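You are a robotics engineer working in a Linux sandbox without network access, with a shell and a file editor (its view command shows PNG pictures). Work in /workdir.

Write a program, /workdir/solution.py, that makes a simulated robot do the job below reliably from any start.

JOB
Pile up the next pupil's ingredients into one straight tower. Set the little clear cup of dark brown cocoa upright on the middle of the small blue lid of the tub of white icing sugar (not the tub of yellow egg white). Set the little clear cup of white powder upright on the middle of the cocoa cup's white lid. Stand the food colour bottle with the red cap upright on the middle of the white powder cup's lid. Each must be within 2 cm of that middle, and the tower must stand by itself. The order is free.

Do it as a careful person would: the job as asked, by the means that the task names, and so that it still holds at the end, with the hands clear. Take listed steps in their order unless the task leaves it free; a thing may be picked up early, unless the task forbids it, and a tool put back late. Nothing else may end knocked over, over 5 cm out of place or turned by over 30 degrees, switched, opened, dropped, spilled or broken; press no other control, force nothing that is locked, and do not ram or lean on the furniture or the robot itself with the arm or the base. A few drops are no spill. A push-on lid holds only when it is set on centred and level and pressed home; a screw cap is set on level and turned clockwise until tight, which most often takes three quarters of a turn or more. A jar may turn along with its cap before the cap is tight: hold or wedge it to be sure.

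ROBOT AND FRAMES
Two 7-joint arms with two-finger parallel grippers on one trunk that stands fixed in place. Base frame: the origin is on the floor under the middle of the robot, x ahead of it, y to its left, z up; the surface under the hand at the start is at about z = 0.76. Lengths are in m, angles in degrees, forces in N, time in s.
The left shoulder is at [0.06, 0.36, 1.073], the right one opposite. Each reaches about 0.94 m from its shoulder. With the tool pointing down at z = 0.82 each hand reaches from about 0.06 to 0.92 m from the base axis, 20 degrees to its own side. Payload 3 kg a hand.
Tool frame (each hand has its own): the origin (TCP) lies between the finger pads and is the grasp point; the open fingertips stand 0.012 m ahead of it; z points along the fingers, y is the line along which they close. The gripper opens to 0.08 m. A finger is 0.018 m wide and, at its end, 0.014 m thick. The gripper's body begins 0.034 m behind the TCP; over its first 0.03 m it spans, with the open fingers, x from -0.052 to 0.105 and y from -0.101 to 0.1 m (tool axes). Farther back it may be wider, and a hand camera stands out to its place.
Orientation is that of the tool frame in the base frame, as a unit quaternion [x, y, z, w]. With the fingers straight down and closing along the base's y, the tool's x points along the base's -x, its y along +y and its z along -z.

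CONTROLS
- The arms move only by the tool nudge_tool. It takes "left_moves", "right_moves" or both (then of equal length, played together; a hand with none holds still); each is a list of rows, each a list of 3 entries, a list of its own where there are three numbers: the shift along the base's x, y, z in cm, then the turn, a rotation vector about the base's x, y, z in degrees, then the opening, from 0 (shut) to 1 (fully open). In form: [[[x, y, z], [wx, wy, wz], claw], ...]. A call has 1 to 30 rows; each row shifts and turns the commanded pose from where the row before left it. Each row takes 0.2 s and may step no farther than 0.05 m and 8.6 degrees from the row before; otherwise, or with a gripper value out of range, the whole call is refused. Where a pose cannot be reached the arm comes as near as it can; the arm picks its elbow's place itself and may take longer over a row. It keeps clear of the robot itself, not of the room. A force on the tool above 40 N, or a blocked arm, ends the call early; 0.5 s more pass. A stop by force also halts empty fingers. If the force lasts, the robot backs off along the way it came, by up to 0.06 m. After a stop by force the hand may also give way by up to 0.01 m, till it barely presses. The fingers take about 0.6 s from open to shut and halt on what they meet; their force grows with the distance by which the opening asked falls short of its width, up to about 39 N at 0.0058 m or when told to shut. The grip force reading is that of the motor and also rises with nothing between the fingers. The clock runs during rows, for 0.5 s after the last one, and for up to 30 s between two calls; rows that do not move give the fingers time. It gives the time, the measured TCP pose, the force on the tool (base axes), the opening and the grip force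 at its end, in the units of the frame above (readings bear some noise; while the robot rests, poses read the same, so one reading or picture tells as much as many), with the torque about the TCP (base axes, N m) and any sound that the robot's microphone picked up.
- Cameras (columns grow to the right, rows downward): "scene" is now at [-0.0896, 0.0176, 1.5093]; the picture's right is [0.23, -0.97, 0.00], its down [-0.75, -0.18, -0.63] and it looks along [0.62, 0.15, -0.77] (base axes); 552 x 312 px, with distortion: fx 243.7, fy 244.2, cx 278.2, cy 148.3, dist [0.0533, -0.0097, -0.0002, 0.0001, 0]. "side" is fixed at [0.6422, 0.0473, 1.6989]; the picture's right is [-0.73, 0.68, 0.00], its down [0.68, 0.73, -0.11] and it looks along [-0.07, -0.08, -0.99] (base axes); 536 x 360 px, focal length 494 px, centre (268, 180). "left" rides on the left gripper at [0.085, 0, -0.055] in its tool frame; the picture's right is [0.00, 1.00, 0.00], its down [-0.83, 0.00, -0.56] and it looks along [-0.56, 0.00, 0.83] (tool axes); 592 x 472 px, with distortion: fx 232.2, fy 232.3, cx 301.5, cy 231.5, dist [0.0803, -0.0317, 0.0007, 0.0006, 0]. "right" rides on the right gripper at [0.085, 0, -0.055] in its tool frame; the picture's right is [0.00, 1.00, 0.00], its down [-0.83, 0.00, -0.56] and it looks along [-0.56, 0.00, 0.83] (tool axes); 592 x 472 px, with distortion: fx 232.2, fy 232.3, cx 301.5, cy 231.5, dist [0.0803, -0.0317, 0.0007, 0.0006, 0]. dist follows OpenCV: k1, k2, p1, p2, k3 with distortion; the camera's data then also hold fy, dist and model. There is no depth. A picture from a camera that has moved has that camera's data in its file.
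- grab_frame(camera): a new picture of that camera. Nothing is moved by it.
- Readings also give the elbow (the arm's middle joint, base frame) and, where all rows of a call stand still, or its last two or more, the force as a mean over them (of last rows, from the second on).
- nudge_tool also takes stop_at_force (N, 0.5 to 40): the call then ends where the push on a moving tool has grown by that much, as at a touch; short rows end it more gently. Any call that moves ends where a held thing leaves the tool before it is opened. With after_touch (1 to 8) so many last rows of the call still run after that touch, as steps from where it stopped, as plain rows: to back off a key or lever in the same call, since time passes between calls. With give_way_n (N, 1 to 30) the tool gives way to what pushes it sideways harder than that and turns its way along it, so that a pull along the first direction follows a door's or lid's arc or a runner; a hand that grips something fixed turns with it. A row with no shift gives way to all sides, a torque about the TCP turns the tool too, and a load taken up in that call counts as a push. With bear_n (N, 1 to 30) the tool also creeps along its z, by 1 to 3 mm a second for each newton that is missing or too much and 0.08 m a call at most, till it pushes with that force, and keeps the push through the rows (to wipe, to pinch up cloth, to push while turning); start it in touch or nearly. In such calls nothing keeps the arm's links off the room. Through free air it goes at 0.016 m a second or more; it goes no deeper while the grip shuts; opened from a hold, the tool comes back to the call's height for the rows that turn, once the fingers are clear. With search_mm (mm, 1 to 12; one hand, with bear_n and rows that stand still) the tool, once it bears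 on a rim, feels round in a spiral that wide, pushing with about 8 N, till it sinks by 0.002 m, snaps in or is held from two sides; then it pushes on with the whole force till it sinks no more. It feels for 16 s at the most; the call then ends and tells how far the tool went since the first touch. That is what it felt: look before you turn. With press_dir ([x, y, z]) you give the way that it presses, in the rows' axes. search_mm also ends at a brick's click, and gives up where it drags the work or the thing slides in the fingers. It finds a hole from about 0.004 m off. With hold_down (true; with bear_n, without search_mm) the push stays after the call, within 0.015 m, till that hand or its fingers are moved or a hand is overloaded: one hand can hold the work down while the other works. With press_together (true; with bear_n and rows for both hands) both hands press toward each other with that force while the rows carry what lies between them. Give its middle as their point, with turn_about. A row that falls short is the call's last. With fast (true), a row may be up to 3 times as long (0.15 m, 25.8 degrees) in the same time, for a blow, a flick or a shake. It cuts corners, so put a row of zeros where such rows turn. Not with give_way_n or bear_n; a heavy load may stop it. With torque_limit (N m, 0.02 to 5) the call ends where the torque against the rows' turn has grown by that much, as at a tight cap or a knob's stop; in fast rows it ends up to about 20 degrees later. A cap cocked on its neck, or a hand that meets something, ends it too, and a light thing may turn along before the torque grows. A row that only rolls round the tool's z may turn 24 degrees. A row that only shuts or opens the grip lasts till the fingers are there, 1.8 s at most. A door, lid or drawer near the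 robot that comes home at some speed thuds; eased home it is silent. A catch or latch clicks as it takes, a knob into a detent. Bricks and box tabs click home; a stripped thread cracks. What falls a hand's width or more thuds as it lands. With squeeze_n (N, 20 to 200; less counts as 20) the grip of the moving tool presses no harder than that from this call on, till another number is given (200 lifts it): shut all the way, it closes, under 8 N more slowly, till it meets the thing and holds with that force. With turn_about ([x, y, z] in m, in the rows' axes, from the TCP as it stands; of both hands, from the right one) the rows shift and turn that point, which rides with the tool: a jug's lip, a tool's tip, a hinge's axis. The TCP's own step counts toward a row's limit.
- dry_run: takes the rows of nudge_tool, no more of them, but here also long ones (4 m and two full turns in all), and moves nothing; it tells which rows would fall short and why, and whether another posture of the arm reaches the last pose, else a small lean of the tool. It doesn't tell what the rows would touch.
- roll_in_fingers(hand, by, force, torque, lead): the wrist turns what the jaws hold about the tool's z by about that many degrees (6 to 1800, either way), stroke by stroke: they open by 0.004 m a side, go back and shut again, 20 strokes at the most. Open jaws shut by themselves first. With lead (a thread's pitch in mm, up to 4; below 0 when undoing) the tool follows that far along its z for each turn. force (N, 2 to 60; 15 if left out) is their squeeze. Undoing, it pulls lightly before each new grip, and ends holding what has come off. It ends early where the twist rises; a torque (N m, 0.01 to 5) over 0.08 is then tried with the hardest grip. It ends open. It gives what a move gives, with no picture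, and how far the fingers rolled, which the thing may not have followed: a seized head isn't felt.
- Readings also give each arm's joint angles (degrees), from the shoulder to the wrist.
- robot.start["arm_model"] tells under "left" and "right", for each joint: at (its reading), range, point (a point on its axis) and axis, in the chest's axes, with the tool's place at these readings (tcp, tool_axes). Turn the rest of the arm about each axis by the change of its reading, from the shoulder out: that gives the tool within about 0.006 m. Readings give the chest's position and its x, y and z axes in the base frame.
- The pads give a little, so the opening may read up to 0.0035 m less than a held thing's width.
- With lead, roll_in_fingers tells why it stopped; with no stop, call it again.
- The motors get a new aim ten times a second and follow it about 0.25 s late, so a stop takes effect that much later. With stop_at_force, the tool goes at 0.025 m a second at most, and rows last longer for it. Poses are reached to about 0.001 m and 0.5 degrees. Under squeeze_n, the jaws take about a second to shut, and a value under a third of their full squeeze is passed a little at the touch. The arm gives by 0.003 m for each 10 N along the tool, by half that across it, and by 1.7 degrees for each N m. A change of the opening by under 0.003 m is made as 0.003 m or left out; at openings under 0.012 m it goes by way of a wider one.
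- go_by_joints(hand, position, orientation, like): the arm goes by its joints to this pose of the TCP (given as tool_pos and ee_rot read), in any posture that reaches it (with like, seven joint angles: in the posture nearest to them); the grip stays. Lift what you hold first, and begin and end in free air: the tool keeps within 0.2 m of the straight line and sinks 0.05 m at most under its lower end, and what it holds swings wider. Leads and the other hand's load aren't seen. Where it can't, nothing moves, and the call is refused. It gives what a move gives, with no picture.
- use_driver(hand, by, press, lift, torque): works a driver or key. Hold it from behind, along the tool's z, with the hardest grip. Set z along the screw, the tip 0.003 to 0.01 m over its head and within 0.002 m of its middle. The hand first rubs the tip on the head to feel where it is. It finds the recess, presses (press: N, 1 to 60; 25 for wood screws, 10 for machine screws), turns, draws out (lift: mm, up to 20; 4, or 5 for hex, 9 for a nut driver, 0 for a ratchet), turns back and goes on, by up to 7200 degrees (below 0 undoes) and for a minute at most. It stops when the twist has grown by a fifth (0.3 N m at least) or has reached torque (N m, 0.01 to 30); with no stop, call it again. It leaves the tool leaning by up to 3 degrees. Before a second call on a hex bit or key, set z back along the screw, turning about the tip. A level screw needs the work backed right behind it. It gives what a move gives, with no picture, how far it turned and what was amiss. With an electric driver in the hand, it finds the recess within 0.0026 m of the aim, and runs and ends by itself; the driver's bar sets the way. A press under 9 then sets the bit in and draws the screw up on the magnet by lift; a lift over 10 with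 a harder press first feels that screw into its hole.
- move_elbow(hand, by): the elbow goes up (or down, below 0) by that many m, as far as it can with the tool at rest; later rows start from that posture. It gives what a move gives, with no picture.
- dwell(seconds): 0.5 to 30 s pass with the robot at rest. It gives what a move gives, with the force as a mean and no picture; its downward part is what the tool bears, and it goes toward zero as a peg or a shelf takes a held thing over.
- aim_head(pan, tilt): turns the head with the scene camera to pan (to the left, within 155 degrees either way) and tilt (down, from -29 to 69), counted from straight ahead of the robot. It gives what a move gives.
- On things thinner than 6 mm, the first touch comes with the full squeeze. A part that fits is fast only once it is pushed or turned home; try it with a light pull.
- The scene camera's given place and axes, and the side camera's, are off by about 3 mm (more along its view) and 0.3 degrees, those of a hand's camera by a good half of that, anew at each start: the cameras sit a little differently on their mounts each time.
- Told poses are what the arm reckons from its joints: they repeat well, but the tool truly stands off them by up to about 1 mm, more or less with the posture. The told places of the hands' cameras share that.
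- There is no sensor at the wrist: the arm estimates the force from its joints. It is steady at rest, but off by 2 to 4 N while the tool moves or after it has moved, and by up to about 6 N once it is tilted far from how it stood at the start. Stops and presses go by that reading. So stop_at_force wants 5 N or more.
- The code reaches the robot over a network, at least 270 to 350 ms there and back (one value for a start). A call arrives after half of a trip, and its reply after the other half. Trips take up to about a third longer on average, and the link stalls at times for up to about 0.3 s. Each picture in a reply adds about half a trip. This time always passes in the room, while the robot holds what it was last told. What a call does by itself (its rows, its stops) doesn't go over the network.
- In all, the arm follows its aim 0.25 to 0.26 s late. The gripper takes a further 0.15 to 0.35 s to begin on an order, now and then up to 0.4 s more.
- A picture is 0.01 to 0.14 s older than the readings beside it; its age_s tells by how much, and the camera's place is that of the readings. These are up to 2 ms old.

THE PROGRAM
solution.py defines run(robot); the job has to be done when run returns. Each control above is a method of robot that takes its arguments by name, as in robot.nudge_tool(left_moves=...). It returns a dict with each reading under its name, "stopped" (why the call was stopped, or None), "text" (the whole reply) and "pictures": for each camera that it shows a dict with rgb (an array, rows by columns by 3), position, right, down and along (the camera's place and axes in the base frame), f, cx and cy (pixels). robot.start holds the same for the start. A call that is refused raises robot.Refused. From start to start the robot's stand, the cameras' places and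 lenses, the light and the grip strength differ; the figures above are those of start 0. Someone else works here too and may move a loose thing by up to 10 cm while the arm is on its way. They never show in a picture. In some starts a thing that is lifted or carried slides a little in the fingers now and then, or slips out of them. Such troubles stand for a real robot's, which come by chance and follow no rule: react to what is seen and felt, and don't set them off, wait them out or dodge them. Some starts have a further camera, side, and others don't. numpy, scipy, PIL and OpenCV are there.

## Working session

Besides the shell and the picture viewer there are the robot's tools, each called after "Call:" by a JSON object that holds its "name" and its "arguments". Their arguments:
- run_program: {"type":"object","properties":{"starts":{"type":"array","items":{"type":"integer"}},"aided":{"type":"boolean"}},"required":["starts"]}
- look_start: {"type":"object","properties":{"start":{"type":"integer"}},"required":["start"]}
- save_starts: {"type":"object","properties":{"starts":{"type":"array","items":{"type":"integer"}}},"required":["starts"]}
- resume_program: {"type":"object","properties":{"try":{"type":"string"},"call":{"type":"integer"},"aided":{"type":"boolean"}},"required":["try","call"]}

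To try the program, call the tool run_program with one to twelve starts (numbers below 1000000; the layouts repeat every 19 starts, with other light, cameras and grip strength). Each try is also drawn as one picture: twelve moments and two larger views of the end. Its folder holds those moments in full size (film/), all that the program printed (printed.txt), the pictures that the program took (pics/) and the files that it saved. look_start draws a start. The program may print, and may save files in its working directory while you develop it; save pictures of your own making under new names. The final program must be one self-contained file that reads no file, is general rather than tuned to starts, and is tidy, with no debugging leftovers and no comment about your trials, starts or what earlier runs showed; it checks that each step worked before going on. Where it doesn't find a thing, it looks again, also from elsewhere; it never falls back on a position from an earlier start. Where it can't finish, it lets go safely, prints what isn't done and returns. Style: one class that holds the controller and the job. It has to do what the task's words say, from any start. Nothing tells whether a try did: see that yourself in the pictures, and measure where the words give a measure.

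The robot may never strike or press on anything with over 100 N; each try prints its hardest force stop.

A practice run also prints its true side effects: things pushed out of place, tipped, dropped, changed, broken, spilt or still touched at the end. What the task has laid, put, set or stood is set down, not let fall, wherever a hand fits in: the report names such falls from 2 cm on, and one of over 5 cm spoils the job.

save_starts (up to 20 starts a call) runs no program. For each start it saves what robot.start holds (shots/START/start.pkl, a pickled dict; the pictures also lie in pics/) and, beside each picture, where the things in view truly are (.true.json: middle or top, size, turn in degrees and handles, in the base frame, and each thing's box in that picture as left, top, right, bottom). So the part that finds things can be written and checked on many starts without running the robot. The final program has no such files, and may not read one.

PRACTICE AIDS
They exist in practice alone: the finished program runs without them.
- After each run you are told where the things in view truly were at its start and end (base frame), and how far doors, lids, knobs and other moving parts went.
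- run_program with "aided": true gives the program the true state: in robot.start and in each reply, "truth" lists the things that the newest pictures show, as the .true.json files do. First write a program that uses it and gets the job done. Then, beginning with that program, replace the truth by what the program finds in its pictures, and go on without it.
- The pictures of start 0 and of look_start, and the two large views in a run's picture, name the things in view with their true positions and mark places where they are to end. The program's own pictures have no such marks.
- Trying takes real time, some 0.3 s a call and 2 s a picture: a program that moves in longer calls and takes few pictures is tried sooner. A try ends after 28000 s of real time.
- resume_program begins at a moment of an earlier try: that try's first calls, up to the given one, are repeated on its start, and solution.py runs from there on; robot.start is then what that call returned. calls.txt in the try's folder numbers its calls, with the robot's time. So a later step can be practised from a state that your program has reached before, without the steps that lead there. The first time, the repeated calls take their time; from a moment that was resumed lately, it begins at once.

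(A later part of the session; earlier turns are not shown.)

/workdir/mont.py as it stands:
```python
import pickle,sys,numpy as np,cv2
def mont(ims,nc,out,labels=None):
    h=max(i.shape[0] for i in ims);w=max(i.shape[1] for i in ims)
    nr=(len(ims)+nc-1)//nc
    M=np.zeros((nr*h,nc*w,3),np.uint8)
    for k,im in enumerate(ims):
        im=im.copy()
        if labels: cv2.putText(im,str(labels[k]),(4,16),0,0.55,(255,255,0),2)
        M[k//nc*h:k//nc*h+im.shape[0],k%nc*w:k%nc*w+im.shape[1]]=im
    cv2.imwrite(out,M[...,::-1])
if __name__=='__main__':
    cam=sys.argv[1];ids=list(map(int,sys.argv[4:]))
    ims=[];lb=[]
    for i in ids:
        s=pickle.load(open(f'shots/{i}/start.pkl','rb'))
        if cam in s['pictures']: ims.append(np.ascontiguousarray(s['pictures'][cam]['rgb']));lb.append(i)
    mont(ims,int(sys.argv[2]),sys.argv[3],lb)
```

Call:
{"name": "run_program", "arguments": {"starts": [200,201,202,203]}}

```text
start 200: the program ran to its end; ended at 158 s after 94 calls; force stops 0; side effects: none; picture: runs/006_start200/film.png
truly, at the start (base frame, m): cocoa portion cup middle [0.8, 0.1, 0.774], turned -90.0 degrees; small blue lid middle [0.62, 0.05, 0.818], turned -90.0 degrees; cream of tartar portion cup middle [0.82, -0.05, 0.774], turned -90.0 degrees; white lid middle [0.8, 0.1, 0.789], turned -90.0 degrees; red food colour bottle middle [0.65, -0.12, 0.801], turned -90.0 degrees; white lid middle [0.82, -0.05, 0.789], turned -90.0 degrees; lid middle [0.65, -0.12, 0.838], turned -90.0 degrees; dial middle [0.72, -0.27, 0.808], turned to 0.0 degrees (shut 0.0, open 355.0); kitchen timer middle [0.72, -0.27, 0.777], turned -100.0 degrees; lid middle [0.84, -0.305, 0.838], turned -82.0 degrees; icing sugar tub middle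 [0.62, 0.05, 0.788], turned -90.0 degrees; green food colour bottle middle [0.84, -0.305, 0.801], turned -82.0 degrees; lid middle [0.9, -0.25, 0.838], turned -74.0 degrees; clamshell lid middle [0.734, 0.425, 1.026], turned to 180.0 degrees (shut 0.0, open 180.0); lid middle [0.9, -0.305, 0.838], turned -66.0 degrees; blue food colour bottle middle [0.9, -0.25, 0.801], turned -74.0 degrees
truly, at the end (base frame, m): cocoa portion cup middle [0.624, 0.054, 0.833], turned -55.0 degrees; small blue lid middle [0.624, 0.055, 0.818], turned -90.0 degrees; cream of tartar portion cup middle [0.622, 0.06, 0.864], turned -72.0 degrees; white lid middle [0.624, 0.054, 0.847], turned -55.0 degrees; red food colour bottle middle [0.623, 0.059, 0.921], turned -91.0 degrees; white lid middle [0.622, 0.06, 0.878], turned -72.0 degrees; clamshell lid middle [0.734, 0.425, 1.026], turned to 180.0 degrees (shut 0.0, open 180.0); paper gift bag middle [0.74, 0.431, 0.894]; piping template sheet middle [0.757, 0.434, 0.897], its own corners [[0.722, 0.517, 0.76], [0.789, 0.35, 0.76], [0.781, 0.347, 1.036], [0.713, 0.514, 1.036]], 15% lying open; lid middle [0.623, 0.059, 0.958], turned -91.0 degrees; clear clamshell box middle [0.736, 0.426, 0.846], turned 112.0 degrees; sponge middle [0.67, -0.49, 0.776]; dial middle [0.72, -0.27, 0.808], turned to 0.0 degrees (shut 0.0, open 355.0)
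truly, parts that move: dial turns from 0 (shut) to 355 (open) degrees: 0 at the start, 0 to 0 on the way, 0 at the end; clamshell lid turns from 0 (shut) to 180 (open) degrees: 180 at the start, 180 to 180 on the way, 180 at the end; white mixer whisk turns from 0 (shut) to 360 (open) degrees: 0 at the start, 0 to 0 on the way, 0 at the end; white mixer planetary hub turns from 0 (shut) to 360 (open) degrees: -0 at the start, -0 to -0 on the way, -0 at the end
The tower stands.

start 201: the program ran to its end; ended at 156 s after 94 calls; force stops 0; side effects: none; picture: runs/006_start201/film.png
truly, at the start (base frame, m): cocoa portion cup middle [0.75, 0.1, 0.774], turned -90.0 degrees; small blue lid middle [0.57, 0.05, 0.818], turned -90.0 degrees; cream of tartar portion cup middle [0.77, -0.05, 0.774], turned -90.0 degrees; white lid middle [0.75, 0.1, 0.789], turned -90.0 degrees; red food colour bottle middle [0.6, -0.12, 0.801], turned -90.0 degrees; white lid middle [0.77, -0.05, 0.789], turned -90.0 degrees; clamshell lid middle [0.684, 0.425, 1.026], turned to 180.0 degrees (shut 0.0, open 180.0); paper gift bag middle [0.69, 0.431, 0.894]; piping template sheet middle [0.707, 0.434, 0.897], its own corners [[0.672, 0.517, 0.76], [0.739, 0.35, 0.76], [0.731, 0.347, 1.036], [0.663, 0.514, 1.036]], 15% lying open; lid middle [0.6, -0.12, 0.838], turned -90.0 degrees; dial middle [0.67, -0.27, 0.808], turned to 0.0 degrees (shut 0.0, open 355.0); icing sugar tub middle [0.57, 0.05, 0.788], turned -90.0 degrees; paper gift bag middle [0.901, 0.391, 0.937]; kitchen timer middle [0.67, -0.27, 0.777], turned -100.0 degrees; lid middle [0.79, -0.305, 0.838], turned -82.0 degrees; green food colour bottle middle [0.79, -0.305, 0.801], turned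 -82.0 degrees
truly, at the end (base frame, m): cocoa portion cup middle [0.571, 0.05, 0.833], turned -144.0 degrees; small blue lid middle [0.57, 0.05, 0.818], turned -90.0 degrees; cream of tartar portion cup middle [0.571, 0.049, 0.864], turned -75.0 degrees; white lid middle [0.571, 0.05, 0.847], turned -144.0 degrees; red food colour bottle middle [0.571, 0.048, 0.921], turned -90.0 degrees; white lid middle [0.571, 0.049, 0.878], turned -75.0 degrees; clamshell lid middle [0.684, 0.425, 1.026], turned to 180.0 degrees (shut 0.0, open 180.0); paper gift bag middle [0.69, 0.431, 0.894]; piping template sheet middle [0.707, 0.434, 0.897], its own corners [[0.672, 0.517, 0.76], [0.739, 0.35, 0.76], [0.731, 0.347, 1.036], [0.663, 0.514, 1.036]], 15% lying open; sponge middle [0.62, -0.49, 0.776]; lid middle [0.571, 0.048, 0.958], turned -90.0 degrees; dial middle [0.67, -0.27, 0.808], turned to 0.0 degrees (shut 0.0, open 355.0); kitchen timer middle [0.67, -0.27, 0.777], turned -100.0 degrees; kitchen scale tare button middle [0.684, -0.485, 0.779], slid to -0.0 (shut 0.0, open 0.002)
truly, parts that move: clamshell lid turns from 0 (shut) to 180 (open) degrees: 180 at the start, 180 to 180 on the way, 180 at the end; dial turns from 0 (shut) to 355 (open) degrees: 0 at the start, 0 to 0 on the way, 0 at the end; kitchen scale tare button slides from 0 (shut) to 2 (open) mm: -0 at the start, -0 to -0 on the way, -0 at the end; white mixer whisk turns from 0 (shut) to 360 (open) degrees: 0 at the start, 0 to 0 on the way, 0 at the end; white mixer planetary hub turns from 0 (shut) to 360 (open) degrees: -0 at the start, -0 to -0 on the way, -0 at the end
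The tower stands.

start 202: the program ran to its end; ended at 151 s after 94 calls; force stops 0; side effects: none; picture: runs/006_start202/film.png
truly, at the start (base frame, m): cocoa portion cup middle [0.75, 0.05, 0.774], turned -90.0 degrees; small blue lid middle [0.57, 0.0, 0.818], turned -90.0 degrees; cream of tartar portion cup middle [0.77, -0.1, 0.774], turned -90.0 degrees; white lid middle [0.75, 0.05, 0.789], turned -90.0 degrees; red food colour bottle middle [0.6, -0.17, 0.801], turned -90.0 degrees; white lid middle [0.77, -0.1, 0.789], turned -90.0 degrees; clamshell lid middle [0.684, 0.375, 1.026], turned to 180.0 degrees (shut 0.0, open 180.0); paper gift bag middle [0.69, 0.381, 0.894]; piping template sheet middle [0.707, 0.384, 0.897], its own corners [[0.672, 0.467, 0.76], [0.739, 0.3, 0.76], [0.731, 0.297, 1.036], [0.663, 0.464, 1.036]], 15% lying open; dial middle [0.67, -0.32, 0.808], turned to 0.0 degrees (shut 0.0, open 355.0); lid middle [0.6, -0.17, 0.838], turned -90.0 degrees; kitchen timer middle [0.67, -0.32, 0.777], turned -100.0 degrees; lid middle [0.79, -0.355, 0.838], turned -82.0 degrees; paper gift bag middle [0.901, 0.341, 0.937]; piping template sheet middle [0.918, 0.343, 0.938], its own corners [[0.896, 0.43, 0.801], [0.939, 0.255, 0.801], [0.93, 0.253, 1.076], [0.886, 0.428, 1.076]], 15% lying open; green food colour bottle middle [0.79, -0.355, 0.801], turned -82.0 degrees
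truly, at the end (base frame, m): cocoa portion cup middle [0.57, 0.0, 0.833], turned -131.0 degrees; small blue lid middle [0.57, 0.0, 0.818], turned -90.0 degrees; cream of tartar portion cup middle [0.569, 0.002, 0.864], turned -75.0 degrees; white lid middle [0.57, 0.0, 0.847], turned -131.0 degrees; red food colour bottle middle [0.569, 0.003, 0.921], turned -104.0 degrees; white lid middle [0.569, 0.002, 0.878], turned -75.0 degrees; clamshell lid middle [0.684, 0.375, 1.026], turned to 180.0 degrees (shut 0.0, open 180.0); paper gift bag middle [0.69, 0.381, 0.894]; piping template sheet middle [0.707, 0.384, 0.897], its own corners [[0.672, 0.467, 0.76], [0.739, 0.3, 0.76], [0.731, 0.297, 1.036], [0.663, 0.464, 1.036]], 15% lying open; dial middle [0.67, -0.32, 0.808], turned to 0.0 degrees (shut 0.0, open 355.0); sponge middle [0.62, -0.54, 0.776]; kitchen timer middle [0.67, -0.32, 0.777], turned -100.0 degrees; lid middle [0.569, 0.003, 0.958], turned -104.0 degrees; kitchen scale tare button middle [0.684, -0.535, 0.779], slid to -0.0 (shut 0.0, open 0.002)
truly, parts that move: clamshell lid turns from 0 (shut) to 180 (open) degrees: 180 at the start, 180 to 180 on the way, 180 at the end; dial turns from 0 (shut) to 355 (open) degrees: 0 at the start, 0 to 0 on the way, 0 at the end; kitchen scale tare button slides from 0 (shut) to 2 (open) mm: -0 at the start, -0 to -0 on the way, -0 at the end; white mixer whisk turns from 0 (shut) to 360 (open) degrees: 0 at the start, 0 to 0 on the way, 0 at the end; white mixer planetary hub turns from 0 (shut) to 360 (open) degrees: -0 at the start, -0 to -0 on the way, -0 at the end
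The tower stands.

start 203: the program ran to its end; ended at 266 s after 192 calls; force stops 0; side effects: colour red tipped; colour red was dropped, not set down; picture: runs/006_start203/film.png
truly, at the start (base frame, m): cocoa portion cup middle [0.7, 0.1, 0.774], turned -90.0 degrees; small blue lid middle [0.52, 0.05, 0.818], turned -90.0 degrees; cream of tartar portion cup middle [0.72, -0.05, 0.774], turned -90.0 degrees; white lid middle [0.7, 0.1, 0.789], turned -90.0 degrees; red food colour bottle middle [0.55, -0.12, 0.801], turned -90.0 degrees; white lid middle [0.72, -0.05, 0.789], turned -90.0 degrees; dial middle [0.62, -0.27, 0.808], turned to 0.0 degrees (shut 0.0, open 355.0); lid middle [0.55, -0.12, 0.838], turned -90.0 degrees; lid middle [0.74, -0.305, 0.838], turned -82.0 degrees; kitchen timer middle [0.62, -0.27, 0.777], turned -100.0 degrees; lid middle [0.8, -0.25, 0.838], turned -74.0 degrees; green food colour bottle middle [0.74, -0.305, 0.801], turned -82.0 degrees; lid middle [0.8, -0.305, 0.838], turned -66.0 degrees; clamshell lid middle [0.633, 0.425, 1.026], turned to 180.0 degrees (shut 0.0, open 180.0); blue food colour bottle middle [0.8, -0.25, 0.801], turned -74.0 degrees; yellow food colour bottle middle [0.8, -0.305, 0.801], turned -66.0 degrees
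truly, at the end (base frame, m): cocoa portion cup middle [0.52, 0.05, 0.833], turned -131.0 degrees; small blue lid middle [0.52, 0.05, 0.818], turned -90.0 degrees; cream of tartar portion cup middle [0.517, 0.055, 0.864], turned -72.0 degrees; white lid middle [0.52, 0.05, 0.848], turned -131.0 degrees; red food colour bottle middle [0.619, -0.027, 0.776], turned -47.0 degrees; white lid middle [0.517, 0.055, 0.878], turned -72.0 degrees; clamshell lid middle [0.633, 0.425, 1.026], turned to 180.0 degrees (shut 0.0, open 180.0); paper gift bag middle [0.64, 0.431, 0.894]; piping template sheet middle [0.657, 0.434, 0.897], its own corners [[0.622, 0.517, 0.76], [0.689, 0.35, 0.76], [0.681, 0.347, 1.036], [0.613, 0.514, 1.036]], 15% lying open; sponge middle [0.57, -0.49, 0.776]; dial middle [0.62, -0.27, 0.808], turned to 0.0 degrees (shut 0.0, open 355.0); kitchen timer middle [0.62, -0.27, 0.777], turned -100.0 degrees; kitchen scale tare button middle [0.634, -0.485, 0.779], slid to -0.0 (shut 0.0, open 0.002); lid middle [0.74, -0.305, 0.838], turned -82.0 degrees
truly, parts that move: dial turns from 0 (shut) to 355 (open) degrees: 0 at the start, 0 to 0 on the way, 0 at the end; clamshell lid turns from 0 (shut) to 180 (open) degrees: 180 at the start, 180 to 180 on the way, 180 at the end; kitchen scale tare button slides from 0 (shut) to 2 (open) mm: -0 at the start, -0 to -0 on the way, -0 at the end; white mixer whisk turns from 0 (shut) to 360 (open) degrees: 0 at the start, 0 to 0 on the way, 0 at the end; white mixer head turns from 0 (shut) to 52 (open) degrees: -0 at the start, -0 to -0 on the way, -0 at the end; white mixer planetary hub turns from 0 (shut) to 360 (open) degrees: -0 at the start, -0 to -0 on the way, -0 at the end
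Setback: the red food colour bottle is not in sight
Standing up the red food colour bottle: it lies on its side.
Setback: the right hand does not reach the place
Setback: the red food colour bottle is not in sight
Setback: the red food colour bottle is not in sight
Standing up the red food colour bottle: it lies on its side.
Setback: the right hand does not reach the place
Setback: the red food colour bottle is not in sight
Standing up the red food colour bottle: it lies on its side.
Setback: the right hand does not reach the place
Setback: the red food colour bottle is not in sight
Setback: the red food colour bottle is not in sight
Standing up the red food colour bottle: it lies on its side.
Setback: the right hand does not reach the place
Setback: the red food colour bottle is not in sight
Standing up the red food colour bottle: it lies on its side.
Setback: the right hand does not reach the place
Setback: the red food colour bottle is not in sight
Setback: the red food colour bottle is not in sight
Standing up the red food colour bottle: it lies on its side.
Setback: the right hand does not reach the place
Not done: the red food colour bottle was not seen in its place on the tower.
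```

```bash
cd /workdir && ls runs/006_start203 && grep -n "" runs/006_start203/dev.log | sed -n 60,175p | cut -c1-230
```

```text
calls.txt
dev.log
film
film.png
pics
printed.txt
solution.py
60:[72.4] nudge (0.00s) right n=5 {} -> [ 0.6638 -0.0757  0.9308 25.2806  9.8824  0.0182] w 0.0800 g 0.0 F [0.5, 0.0, 0.2] 
61:[72.4] look (0.06s) pic 9 right at [ 0.6638 -0.0757  0.9308 25.2806  9.8824  0.0182]
62:[72.4] find (0.01s) CUP near [ 0.7177 -0.0507  0.76  ] 0.024: 0.82 [ 0.718  -0.0514  0.76  ]
63:[72.4] choose (0.01s) [ 0.718  -0.0514  0.7778 25.1264  0.      0.    ]
64:[74.6] nudge (0.00s) right n=2 {} -> [ 0.7177 -0.0522  0.9034 24.9584 -0.3358  0.0743] w 0.0800 g 0.0 F [1.7, 0.8, 1.7] 
65:[76.1] nudge (0.00s) right n=3 {} -> [ 0.7181 -0.0506  0.8259 24.8216 -0.1119  0.0246] w 0.0800 g 0.0 F [2.2, 0.3, 3.0] 
66:[76.1] look (0.06s) pic 10 right at [ 0.7181 -0.0506  0.8259 24.8216 -0.1119  0.0246]
67:[76.1] find (0.00s) CUP near [ 0.718  -0.0514  0.76  ] 0.012: 0.94 [ 0.7164 -0.0521  0.76  ]
68:[77.7] nudge (0.00s) right n=1 {} -> [ 0.7165 -0.0515  0.8259 24.8216 -0.1119  0.0246] w 0.0800 g 0.1 F [2.3, 0.5, 2.6] 
69:[80.5] nudge (0.00s) right n=8 {'stop_at_force': 8} -> [ 0.7167 -0.0518  0.7787 24.8216 -0.1119  0.0246] w 0.0800 g 0.1 F [1.3, 0.6, 2.5] 
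70:[82.9] nudge (0.00s) right n=1 {'squeeze_n': 20} -> [ 0.7167 -0.0518  0.7787 24.8216 -0.1119  0.0246] w 0.0498 g 18.6 F [1.2, 0.7, 2.5] 
71:[84.6] nudge (0.00s) right n=4 {} -> [ 0.7164 -0.0521  0.7933 24.8216 -0.1119  0.0246] w 0.0498 g 17.8 F [2.4, 1.6, 2.2] 
72:[84.6] check_hold (0.00s) slide 0.0000 w 0.0498 F 17.8
73:[87.0] nudge (0.00s) right n=8 {} -> [ 0.7158 -0.0518  0.9029 24.8216 -0.1119  0.0246] w 0.0498 g 17.9 F [0.7, -0.4, 0.9] 
74:[87.0] check_hold (0.00s) slide 0.0000 w 0.0498 F 17.9
75:[87.0] choose (0.00s) [ 0.5197  0.0483  0.8668 41.6351  0.      0.    ]
76:[90.1] nudge (0.00s) right n=9 {} -> [ 0.5198  0.0483  0.9023 41.2195 -0.2145  0.0807] w 0.0498 g 17.8 F [1.7, 0.7, 1.7] 
77:[90.1] look (0.06s) pic 11 right at [ 0.5198  0.0483  0.9023 41.2195 -0.2145  0.0807]
78:[90.1] check_hold (0.00s) slide 0.0000 w 0.0498 F 17.8
79:[90.1] find (0.01s) TUB near [0.5201 0.049  0.76  ] 0.12: 0.71 [0.5198 0.0487 0.76  ]
80:[91.8] nudge (0.00s) right n=1 {} -> [ 0.5193  0.0487  0.9025 41.3269 -0.1739  0.188 ] w 0.0498 g 18.9 F [1.4, 1.0, 1.3] 
81:[94.0] nudge (0.00s) right n=7 {'stop_at_force': 8} -> [ 0.519   0.048   0.8752 41.3269 -0.1739  0.188 ] w 0.0498 g 18.6 F [0.8, 0.9, 1.6] 
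82:[97.5] nudge (0.00s) right n=19 {'stop_at_force': 5} -> [ 0.5197  0.0491  0.8676 41.3269 -0.1739  0.188 ] w 0.0498 g 17.6 F [0.6, 1.9, 1.8] stopped in row 13 (right hand): the force on the t
83:[99.5] nudge (0.00s) right n=3 {} -> [ 0.5189  0.0486  0.8678 41.3269 -0.1739  0.188 ] w 0.0548 g 0.1 F [-0.2, 1.1, 0.8] 
84:[101.4] nudge (0.00s) right n=3 {} -> [ 0.5189  0.0486  0.8678 41.3269 -0.1739  0.188 ] w 0.0798 g 0.1 F [-0.1, 1.1, 0.7] 
85:[103.4] nudge (0.00s) right n=5 {} -> [ 0.5188  0.049   0.9316 41.3269 -0.1739  0.188 ] w 0.0798 g 0.1 F [0.6, 0.5, 0.2] 
86:[105.4] nudge (0.00s) right n=5 {} -> [ 0.5591 -0.0809  1.0704 10.0991  0.3223 -0.2586] w 0.0798 g 0.1 F [1.8, -0.1, 1.6] 
87:[105.4] look (0.07s) pic 12 right at [ 0.5591 -0.0809  1.0704 10.0991  0.3223 -0.2586]
88:[105.4] find (0.05s) TUB near [0.64 0.   0.76] 0.44: 0.72 [0.519 0.048 0.76 ]
89:[107.8] nudge (0.00s) right n=5 {} -> [ 0.5518  0.0776  0.9317 41.5063 -4.9792 -0.1977] w 0.0798 g 0.0 F [-1.2, 0.0, 3.1] 
90:[107.8] look (0.06s) pic 13 right at [ 0.5518  0.0776  0.9317 41.5063 -4.9792 -0.1977]
91:[107.8] find (0.00s) TUB near [0.519 0.048 0.76 ] 0.03: 0.66 [0.5204 0.0491 0.76  ]
92:[107.8] find (0.01s) CUP near [0.5204 0.0491 0.819 ] 0.036: 
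93:[107.8] find (0.01s) CUP near [0.52   0.0484 0.849 ] 0.036: 0.98 [0.5207 0.0497 0.849 ]
94:[107.8] check_tower (0.09s) done 2 laid 2 offsets [ 0.      0.     -0.0004 -0.0007  0.0003  0.0006  0.      0.    ]
95:[107.8] find (0.05s) BOTTLE near [0.64 0.   0.76] 0.44: 0.61 [ 0.5507 -0.1207  0.76  ]
96:[107.8] find_lying (0.14s) 
97:[110.7] nudge (0.00s) right n=6 {} -> [ 0.4956 -0.1477  0.9859 25.8582 10.2659  0.1152] w 0.0798 g 0.2 F [1.0, 0.5, 1.1] 
98:[110.7] look (0.07s) pic 14 right at [ 0.4956 -0.1477  0.9859 25.8582 10.2659  0.1152]
99:[110.7] find (0.00s) BOTTLE near [ 0.5507 -0.1207  0.76  ] 0.024: 0.59 [ 0.5487 -0.121   0.76  ]
100:[110.7] choose (0.01s) [ 0.5487 -0.121   0.838  41.0611  0.      0.    ]
101:[113.1] nudge (0.00s) right n=3 {} -> [ 0.5479 -0.1219  0.9317 41.2194  0.0266 -0.2549] w 0.0798 g 0.1 F [1.3, -0.2, 1.3] 
102:[114.3] nudge (0.00s) right n=2 {} -> [ 0.5476 -0.1214  0.8813 41.1124  0.1342 -0.2952] w 0.0798 g 0.1 F [-0.1, 0.9, 1.1] 
103:[114.3] look (0.06s) pic 15 right at [ 0.5476 -0.1214  0.8813 41.1124  0.1342 -0.2952]
104:[114.3] find (0.00s) BOTTLE near [ 0.5487 -0.121   0.76  ] 0.012: 0.60 [ 0.5484 -0.1217  0.76  ]
105:[116.0] nudge (0.00s) right n=1 {} -> [ 0.5475 -0.1224  0.881  40.9653  0.2418 -0.3349] w 0.0798 g 0.0 F [0.4, -0.2, 0.7] 
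106:[118.6] nudge (0.00s) right n=8 {'stop_at_force': 8} -> [ 0.5477 -0.1218  0.8379 41.1128  0.2415 -0.3354] w 0.0798 g 0.1 F [1.4, -0.4, 2.3] 
107:[120.6] nudge (0.00s) right n=1 {'squeeze_n': 35} -> [ 0.5477 -0.122   0.838  40.9653  0.2418 -0.3349] w 0.0188 g 33.0 F [1.2, -0.1, 2.6] 
108:[120.6] look (0.07s) pic 16 right at [ 0.5477 -0.122   0.838  40.9653  0.2418 -0.3349]
109:[122.9] nudge (0.00s) right n=4 {} -> [ 0.5479 -0.1219  0.8527 40.9653  0.2418 -0.3349] w 0.0188 g 32.9 F [0.6, 1.1, -0.3] 
110:[122.9] look (0.07s) pic 17 right at [ 0.5479 -0.1219  0.8527 40.9653  0.2418 -0.3349]
111:[122.9] check_hold (0.07s) slide 0.0010 w 0.0188 F 32.9
112:[126.3] nudge (0.01s) right n=10 {} -> [ 0.5475 -0.1223  0.9918 41.1128  0.2415 -0.3354] w 0.0188 g 33.1 F [-0.2, 0.7, -0.4] 
113:[126.3] look (0.07s) pic 18 right at [ 0.5475 -0.1223  0.9918 41.1128  0.2415 -0.3354]
114:[126.3] check_hold (0.07s) slide 0.0000 w 0.0188 F 33.1
115:[126.3] choose (0.00s) [ 0.5207  0.0497  0.957  41.6235  0.      0.    ]
116:[129.5] nudge (0.01s) right n=7 {} -> [ 0.5192  0.0492  0.9923 41.4756  0.4954 -0.3101] w 0.0188 g 33.1 F [0.5, 0.0, -0.9] 
117:[129.5] look (0.07s) pic 19 right at [ 0.5192  0.0492  0.9923 41.4756  0.4954 -0.3101]
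118:[129.5] check_hold (0.00s) slide 0.0010 w 0.0188 F 33.1
119:[129.5] find (0.01s) TUB near [0.5204 0.0491 0.76  ] 0.12: 0.70 [0.5198 0.0488 0.76  ]
120:[131.1] nudge (0.00s) right n=1 {} -> [ 0.5192  0.0493  0.9921 41.368   0.5363 -0.2025] w 0.0188 g 32.8 F [0.4, 0.1, -0.8] 
121:[133.4] nudge (0.00s) right n=7 {'stop_at_force': 8} -> [ 0.5193  0.0494  0.966  41.368   0.5363 -0.2025] w 0.0188 g 33.4 F [0.3, -0.6, 0.8] 
122:[136.8] nudge (0.01s) right n=19 {'stop_at_force': 5} -> [ 0.5194  0.0498  0.9576 41.368   0.5363 -0.2025] w 0.0188 g 33.3 F [1.2, 0.1, 2.7] stopped in row 13 (right hand): the force on the t
123:[139.1] nudge (0.00s) right n=3 {} -> [ 0.5192  0.0493  0.9577 41.3673  0.4696 -0.0547] w 0.0238 g 0.0 F [2.6, 1.0, 1.6] 
124:[141.3] nudge (0.00s) right n=3 {} -> [ 0.5193  0.0491  0.9571 41.4746  0.1332 -0.2956] w 0.0798 g 0.0 F [2.5, 0.9, 0.6] 
125:[143.4] nudge (0.00s) right n=5 {} -> [ 0.5191  0.0489  1.0177 41.4746  0.1332 -0.2956] w 0.0798 g 0.1 F [2.0, 0.4, 1.6] 
126:[146.0] nudge (0.00s) right n=5 {} -> [ 0.5592 -0.0796  1.0692 10.3273 -0.3217  0.2592] w 0.0798 g 0.1 F [0.9, 0.7, 2.5] 
127:[146.0] look (0.06s) pic 20 right at [ 0.5592 -0.0796  1.0692 10.3273 -0.3217  0.2592]
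128:[146.0] find (0.05s) TUB near [0.64 0.   0.76] 0.44: 0.73 [0.5187 0.048  0.76  ]
129:[149.2] nudge (0.00s) right n=5 {} -> [ 0.5038  0.0331  1.0174 41.8711 -5.0861 -0.1408] w 0.0798 g 0.1 F [1.5, -0.3, 1.0] 
130:[149.2] look (0.06s) pic 21 right at [ 0.5038  0.0331  1.0174 41.8711 -5.0861 -0.1408]
131:[149.2] find (0.00s) TUB near [0.5187 0.048  0.76  ] 0.03: 0.70 [0.5194 0.0483 0.76  ]
132:[149.2] find (0.01s) CUP near [0.5194 0.0483 0.819 ] 0.036: 
133:[149.2] find (0.01s) CUP near [0.519  0.0476 0.849 ] 0.036: 0.69 [0.5167 0.0533 0.849 ]
134:[149.2] find (0.00s) BOTTLE near [0.5197 0.0489 0.879 ] 0.036: 
135:[149.2] check_tower (0.09s) done 2 laid 3 offsets [ 0.      0.     -0.0004 -0.0007 -0.0027  0.005   0.      0.    ]
136:[149.2] find (0.05s) BOTTLE near [0.64 0.   0.76] 0.44: 
137:[149.2] find_lying (0.13s) 
138:[151.7] nudge (0.00s) right n=4 {} -> [ 0.4999  0.0285  1.0691 14.9318 -0.1284 -0.0987] w 0.0798 g 0.1 F [3.0, -0.3, 0.6] 
139:[151.7] look (0.06s) pic 22 right at [ 0.4999  0.0285  1.0691 14.9318 -0.1284 -0.0987]
140:[151.7] find (0.05s) TUB near [0.64 0.   0.76] 0.44: 0.73 [0.519 0.049 0.76 ]
141:[154.6] nudge (0.00s) right n=7 {} -> [ 0.5096  0.0295  1.018  62.069  -5.0328  0.0849] w 0.0798 g 0.0 F [-0.2, -1.3, 1.3] 
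142:[154.6] look (0.06s) pic 23 right at [ 0.5096  0.0295  1.018  62.069  -5.0328  0.0849]
143:[154.6] find (0.00s) TUB near [0.519 0.049 0.76 ] 0.03: 0.70 [0.5197 0.048  0.76  ]
144:[154.6] find (0.01s) CUP near [0.5197 0.048  0.819 ] 0.036: 
145:[154.6] find (0.01s) CUP near [0.5193 0.0473 0.849 ] 0.036: 0.69 [0.5167 0.0527 0.849 ]
146:[154.6] find (0.00s) BOTTLE near [0.517 0.053 0.879] 0.036: 
147:[154.6] check_tower (0.09s) done 2 laid 3 offsets [ 0.      0.     -0.0004 -0.0007 -0.003   0.0047  0.      0.    ]
148:[154.6] find (0.05s) BOTTLE near [0.64 0.   0.76] 0.44: 
149:[154.6] find_lying (0.15s) 0.31 [ 0.643 -0.001  0.776] 45
150:[157.1] nudge (0.00s) right n=4 {} -> [  0.6433  -0.0018   1.0482  51.9923 -10.2221   0.516 ] w 0.0798 g 0.1 F [0.0, -0.4, 3.4] 
151:[157.1] look (0.06s) pic 24 right at [  0.6433  -0.0018   1.0482  51.9923 -10.2221   0.516 ]
152:[157.1] find_lying (0.02s) 0.63 [ 0.6455 -0.0035  0.776 ] 44
153:[157.1] choose RAISED RuntimeError('the right hand does not reach the place')
154:[162.5] nudge (0.00s) right n=7 {} -> [ 0.5607 -0.2509  1.0695  5.2732 -0.2184  0.2395] w 0.0798 g 0.0 F [1.0, 1.2, 2.0] 
155:[162.5] look (0.06s) pic 25 right at [ 0.5607 -0.2509  1.0695  5.2732 -0.2184  0.2395]
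156:[162.5] find (0.04s) TUB near [0.64 0.   0.76] 0.44: 0.81 [0.518  0.0464 0.76  ]
157:[166.1] nudge (0.00s) right n=7 {} -> [ 0.4991  0.0369  1.0175 21.9202 -5.1466 -0.0539] w 0.0798 g 0.1 F [-0.3, 0.6, 1.8] 
158:[166.1] look (0.06s) pic 26 right at [ 0.4991  0.0369  1.0175 21.9202 -5.1466 -0.0539]
159:[166.1] find (0.00s) TUB near [0.518  0.0464 0.76  ] 0.03: 0.71 [0.5187 0.0488 0.76  ]
160:[166.1] find (0.01s) CUP near [0.5187 0.0488 0.819 ] 0.036: 
161:[166.1] find (0.01s) CUP near [0.5183 0.0481 0.849 ] 0.036: 0.67 [0.516  0.0538 0.849 ]
162:[166.1] find (0.00s) BOTTLE near [0.5157 0.0535 0.879 ] 0.036: 
163:[166.1] check_tower (0.10s) done 2 laid 3 offsets [ 0.      0.     -0.0004 -0.0007 -0.0027  0.005   0.      0.    ]
164:[166.1] find (0.05s) BOTTLE near [0.64 0.   0.76] 0.44: 
165:[166.1] find_lying (0.12s) 
166:[169.4] nudge (0.00s) right n=4 {} -> [  0.4201  -0.1011   1.0697   5.2851 -10.3414  -0.0972] w 0.0798 g 0.0 F [0.7, 0.7, 1.7] 
167:[169.4] look (0.07s) pic 27 right at [  0.4201  -0.1011   1.0697   5.2851 -10.3414  -0.0972]
168:[169.4] find (0.05s) TUB near [0.64 0.   0.76] 0.44: 0.73 [0.5167 0.048  0.76  ]
169:[173.2] nudge (0.01s) right n=11 {} -> [ 0.5125  0.0275  1.018  77.1682 -5.4061  0.2078] w 0.0798 g 0.1 F [1.0, -0.6, 1.7] 
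170:[173.2] look (0.06s) pic 28 right at [ 0.5125  0.0275  1.018  77.1682 -5.4061  0.2078]
171:[173.2] find (0.00s) TUB near [0.5167 0.048  0.76  ] 0.03: 0.71 [0.5204 0.0474 0.76  ]
172:[173.2] find (0.01s) CUP near [0.5204 0.0474 0.819 ] 0.036: 
173:[173.2] find (0.01s) CUP near [0.52   0.0467 0.849 ] 0.036: 0.71 [0.5173 0.053  0.849 ]
174:[173.2] find (0.00s) BOTTLE near [0.5177 0.0524 0.879 ] 0.036: 
175:[173.2] check_tower (0.10s) done 2 laid 3 offsets [ 0.      0.     -0.0004 -0.0007 -0.0031  0.0056  0.      0.    ]
```

View /workdir/runs/006_start203/film.png

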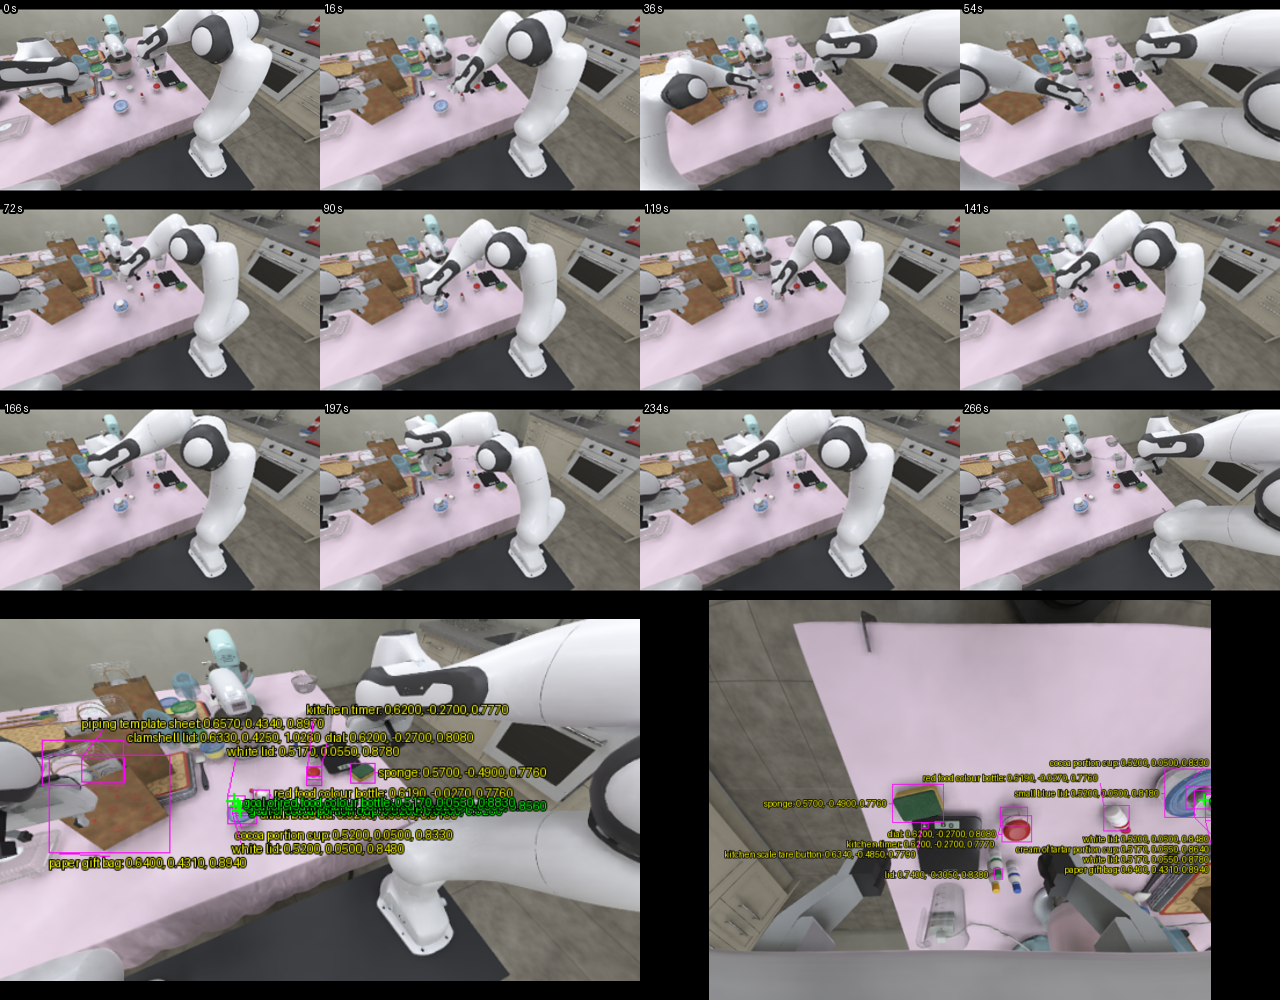

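```bash
cd /workdir && ls runs/006_start203/film runs/006_start203/pics | head -70 | tr '\n' ' '; cat runmont.py; sed -n 75,100p runs/006_start203/calls.txt | cut -c1-200
```

```text
runs/006_start203/film: 00_0s.png 01_16s.png 02_36s.png 03_54s.png 04_72s.png 05_90s.png 06_119s.png 07_141s.png 08_166s.png 09_197s.png 10_234s.png 11_266s.png  runs/006_start203/pics: 000_left.json 000_left.png 000_right.json 000_right.png 000_scene.json 000_scene.png 000_side.json 000_side.png 009_right.json 009_right.png 011_right.json 011_right.png 014_right.json 014_right.png 020_left.json 020_left.png 025_left.json 025_left.png 035_left.json 035_left.png 050_right.json 050_right.png 052_right.json 052_right.png 055_right.json 055_right.png 059_right.json 059_right.png 070_right.json 070_right.png 080_right.json 080_right.png 082_right.json 082_right.png 085_right.json 085_right.png 089_right.json 089_right.png 094_right.json 094_right.png 096_right.json 096_right.png 099_right.json 099_right.png 102_right.json 102_right.png 112_right.json 112_right.png 115_right.json 115_right.png 117_right.json 117_right.png 119_right.json 119_right.png 121_right.json import sys,glob,cv2,os
from mont import mont
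d=sys.argv[1];out=sys.argv[2];nc=int(sys.argv[3]);sc=float(sys.argv[4])
fs=[]
for n in sys.argv[5:]: fs+=sorted(glob.glob(f'{d}/pics/{int(n):03d}_*.png'))
mont([cv2.resize(cv2.imread(f)[...,::-1],None,fx=sc,fy=sc,interpolation=cv2.INTER_AREA if sc<1 else cv2.INTER_CUBIC) for f in fs],nc,out,[os.path.basename(f) for f in fs])
75 121.0 s grab_frame
76 122.9 s nudge_tool
77 123.2 s grab_frame
78 126.3 s nudge_tool
79 126.6 s grab_frame
80 127.2 s dry_run
81 129.5 s nudge_tool
82 129.8 s grab_frame
83 131.1 s nudge_tool
84 133.4 s nudge_tool
85 136.8 s nudge_tool
86 139.1 s nudge_tool
87 141.3 s nudge_tool
88 143.4 s nudge_tool
89 146.0 s nudge_tool
90 146.3 s grab_frame
91 149.2 s nudge_tool
92 149.6 s grab_frame
93 151.7 s nudge_tool
94 152.0 s grab_frame
95 154.6 s nudge_tool
96 154.9 s grab_frame
97 157.1 s nudge_tool
98 157.4 s grab_frame
99 158.0 s dry_run
100 158.3 s dry_run
```

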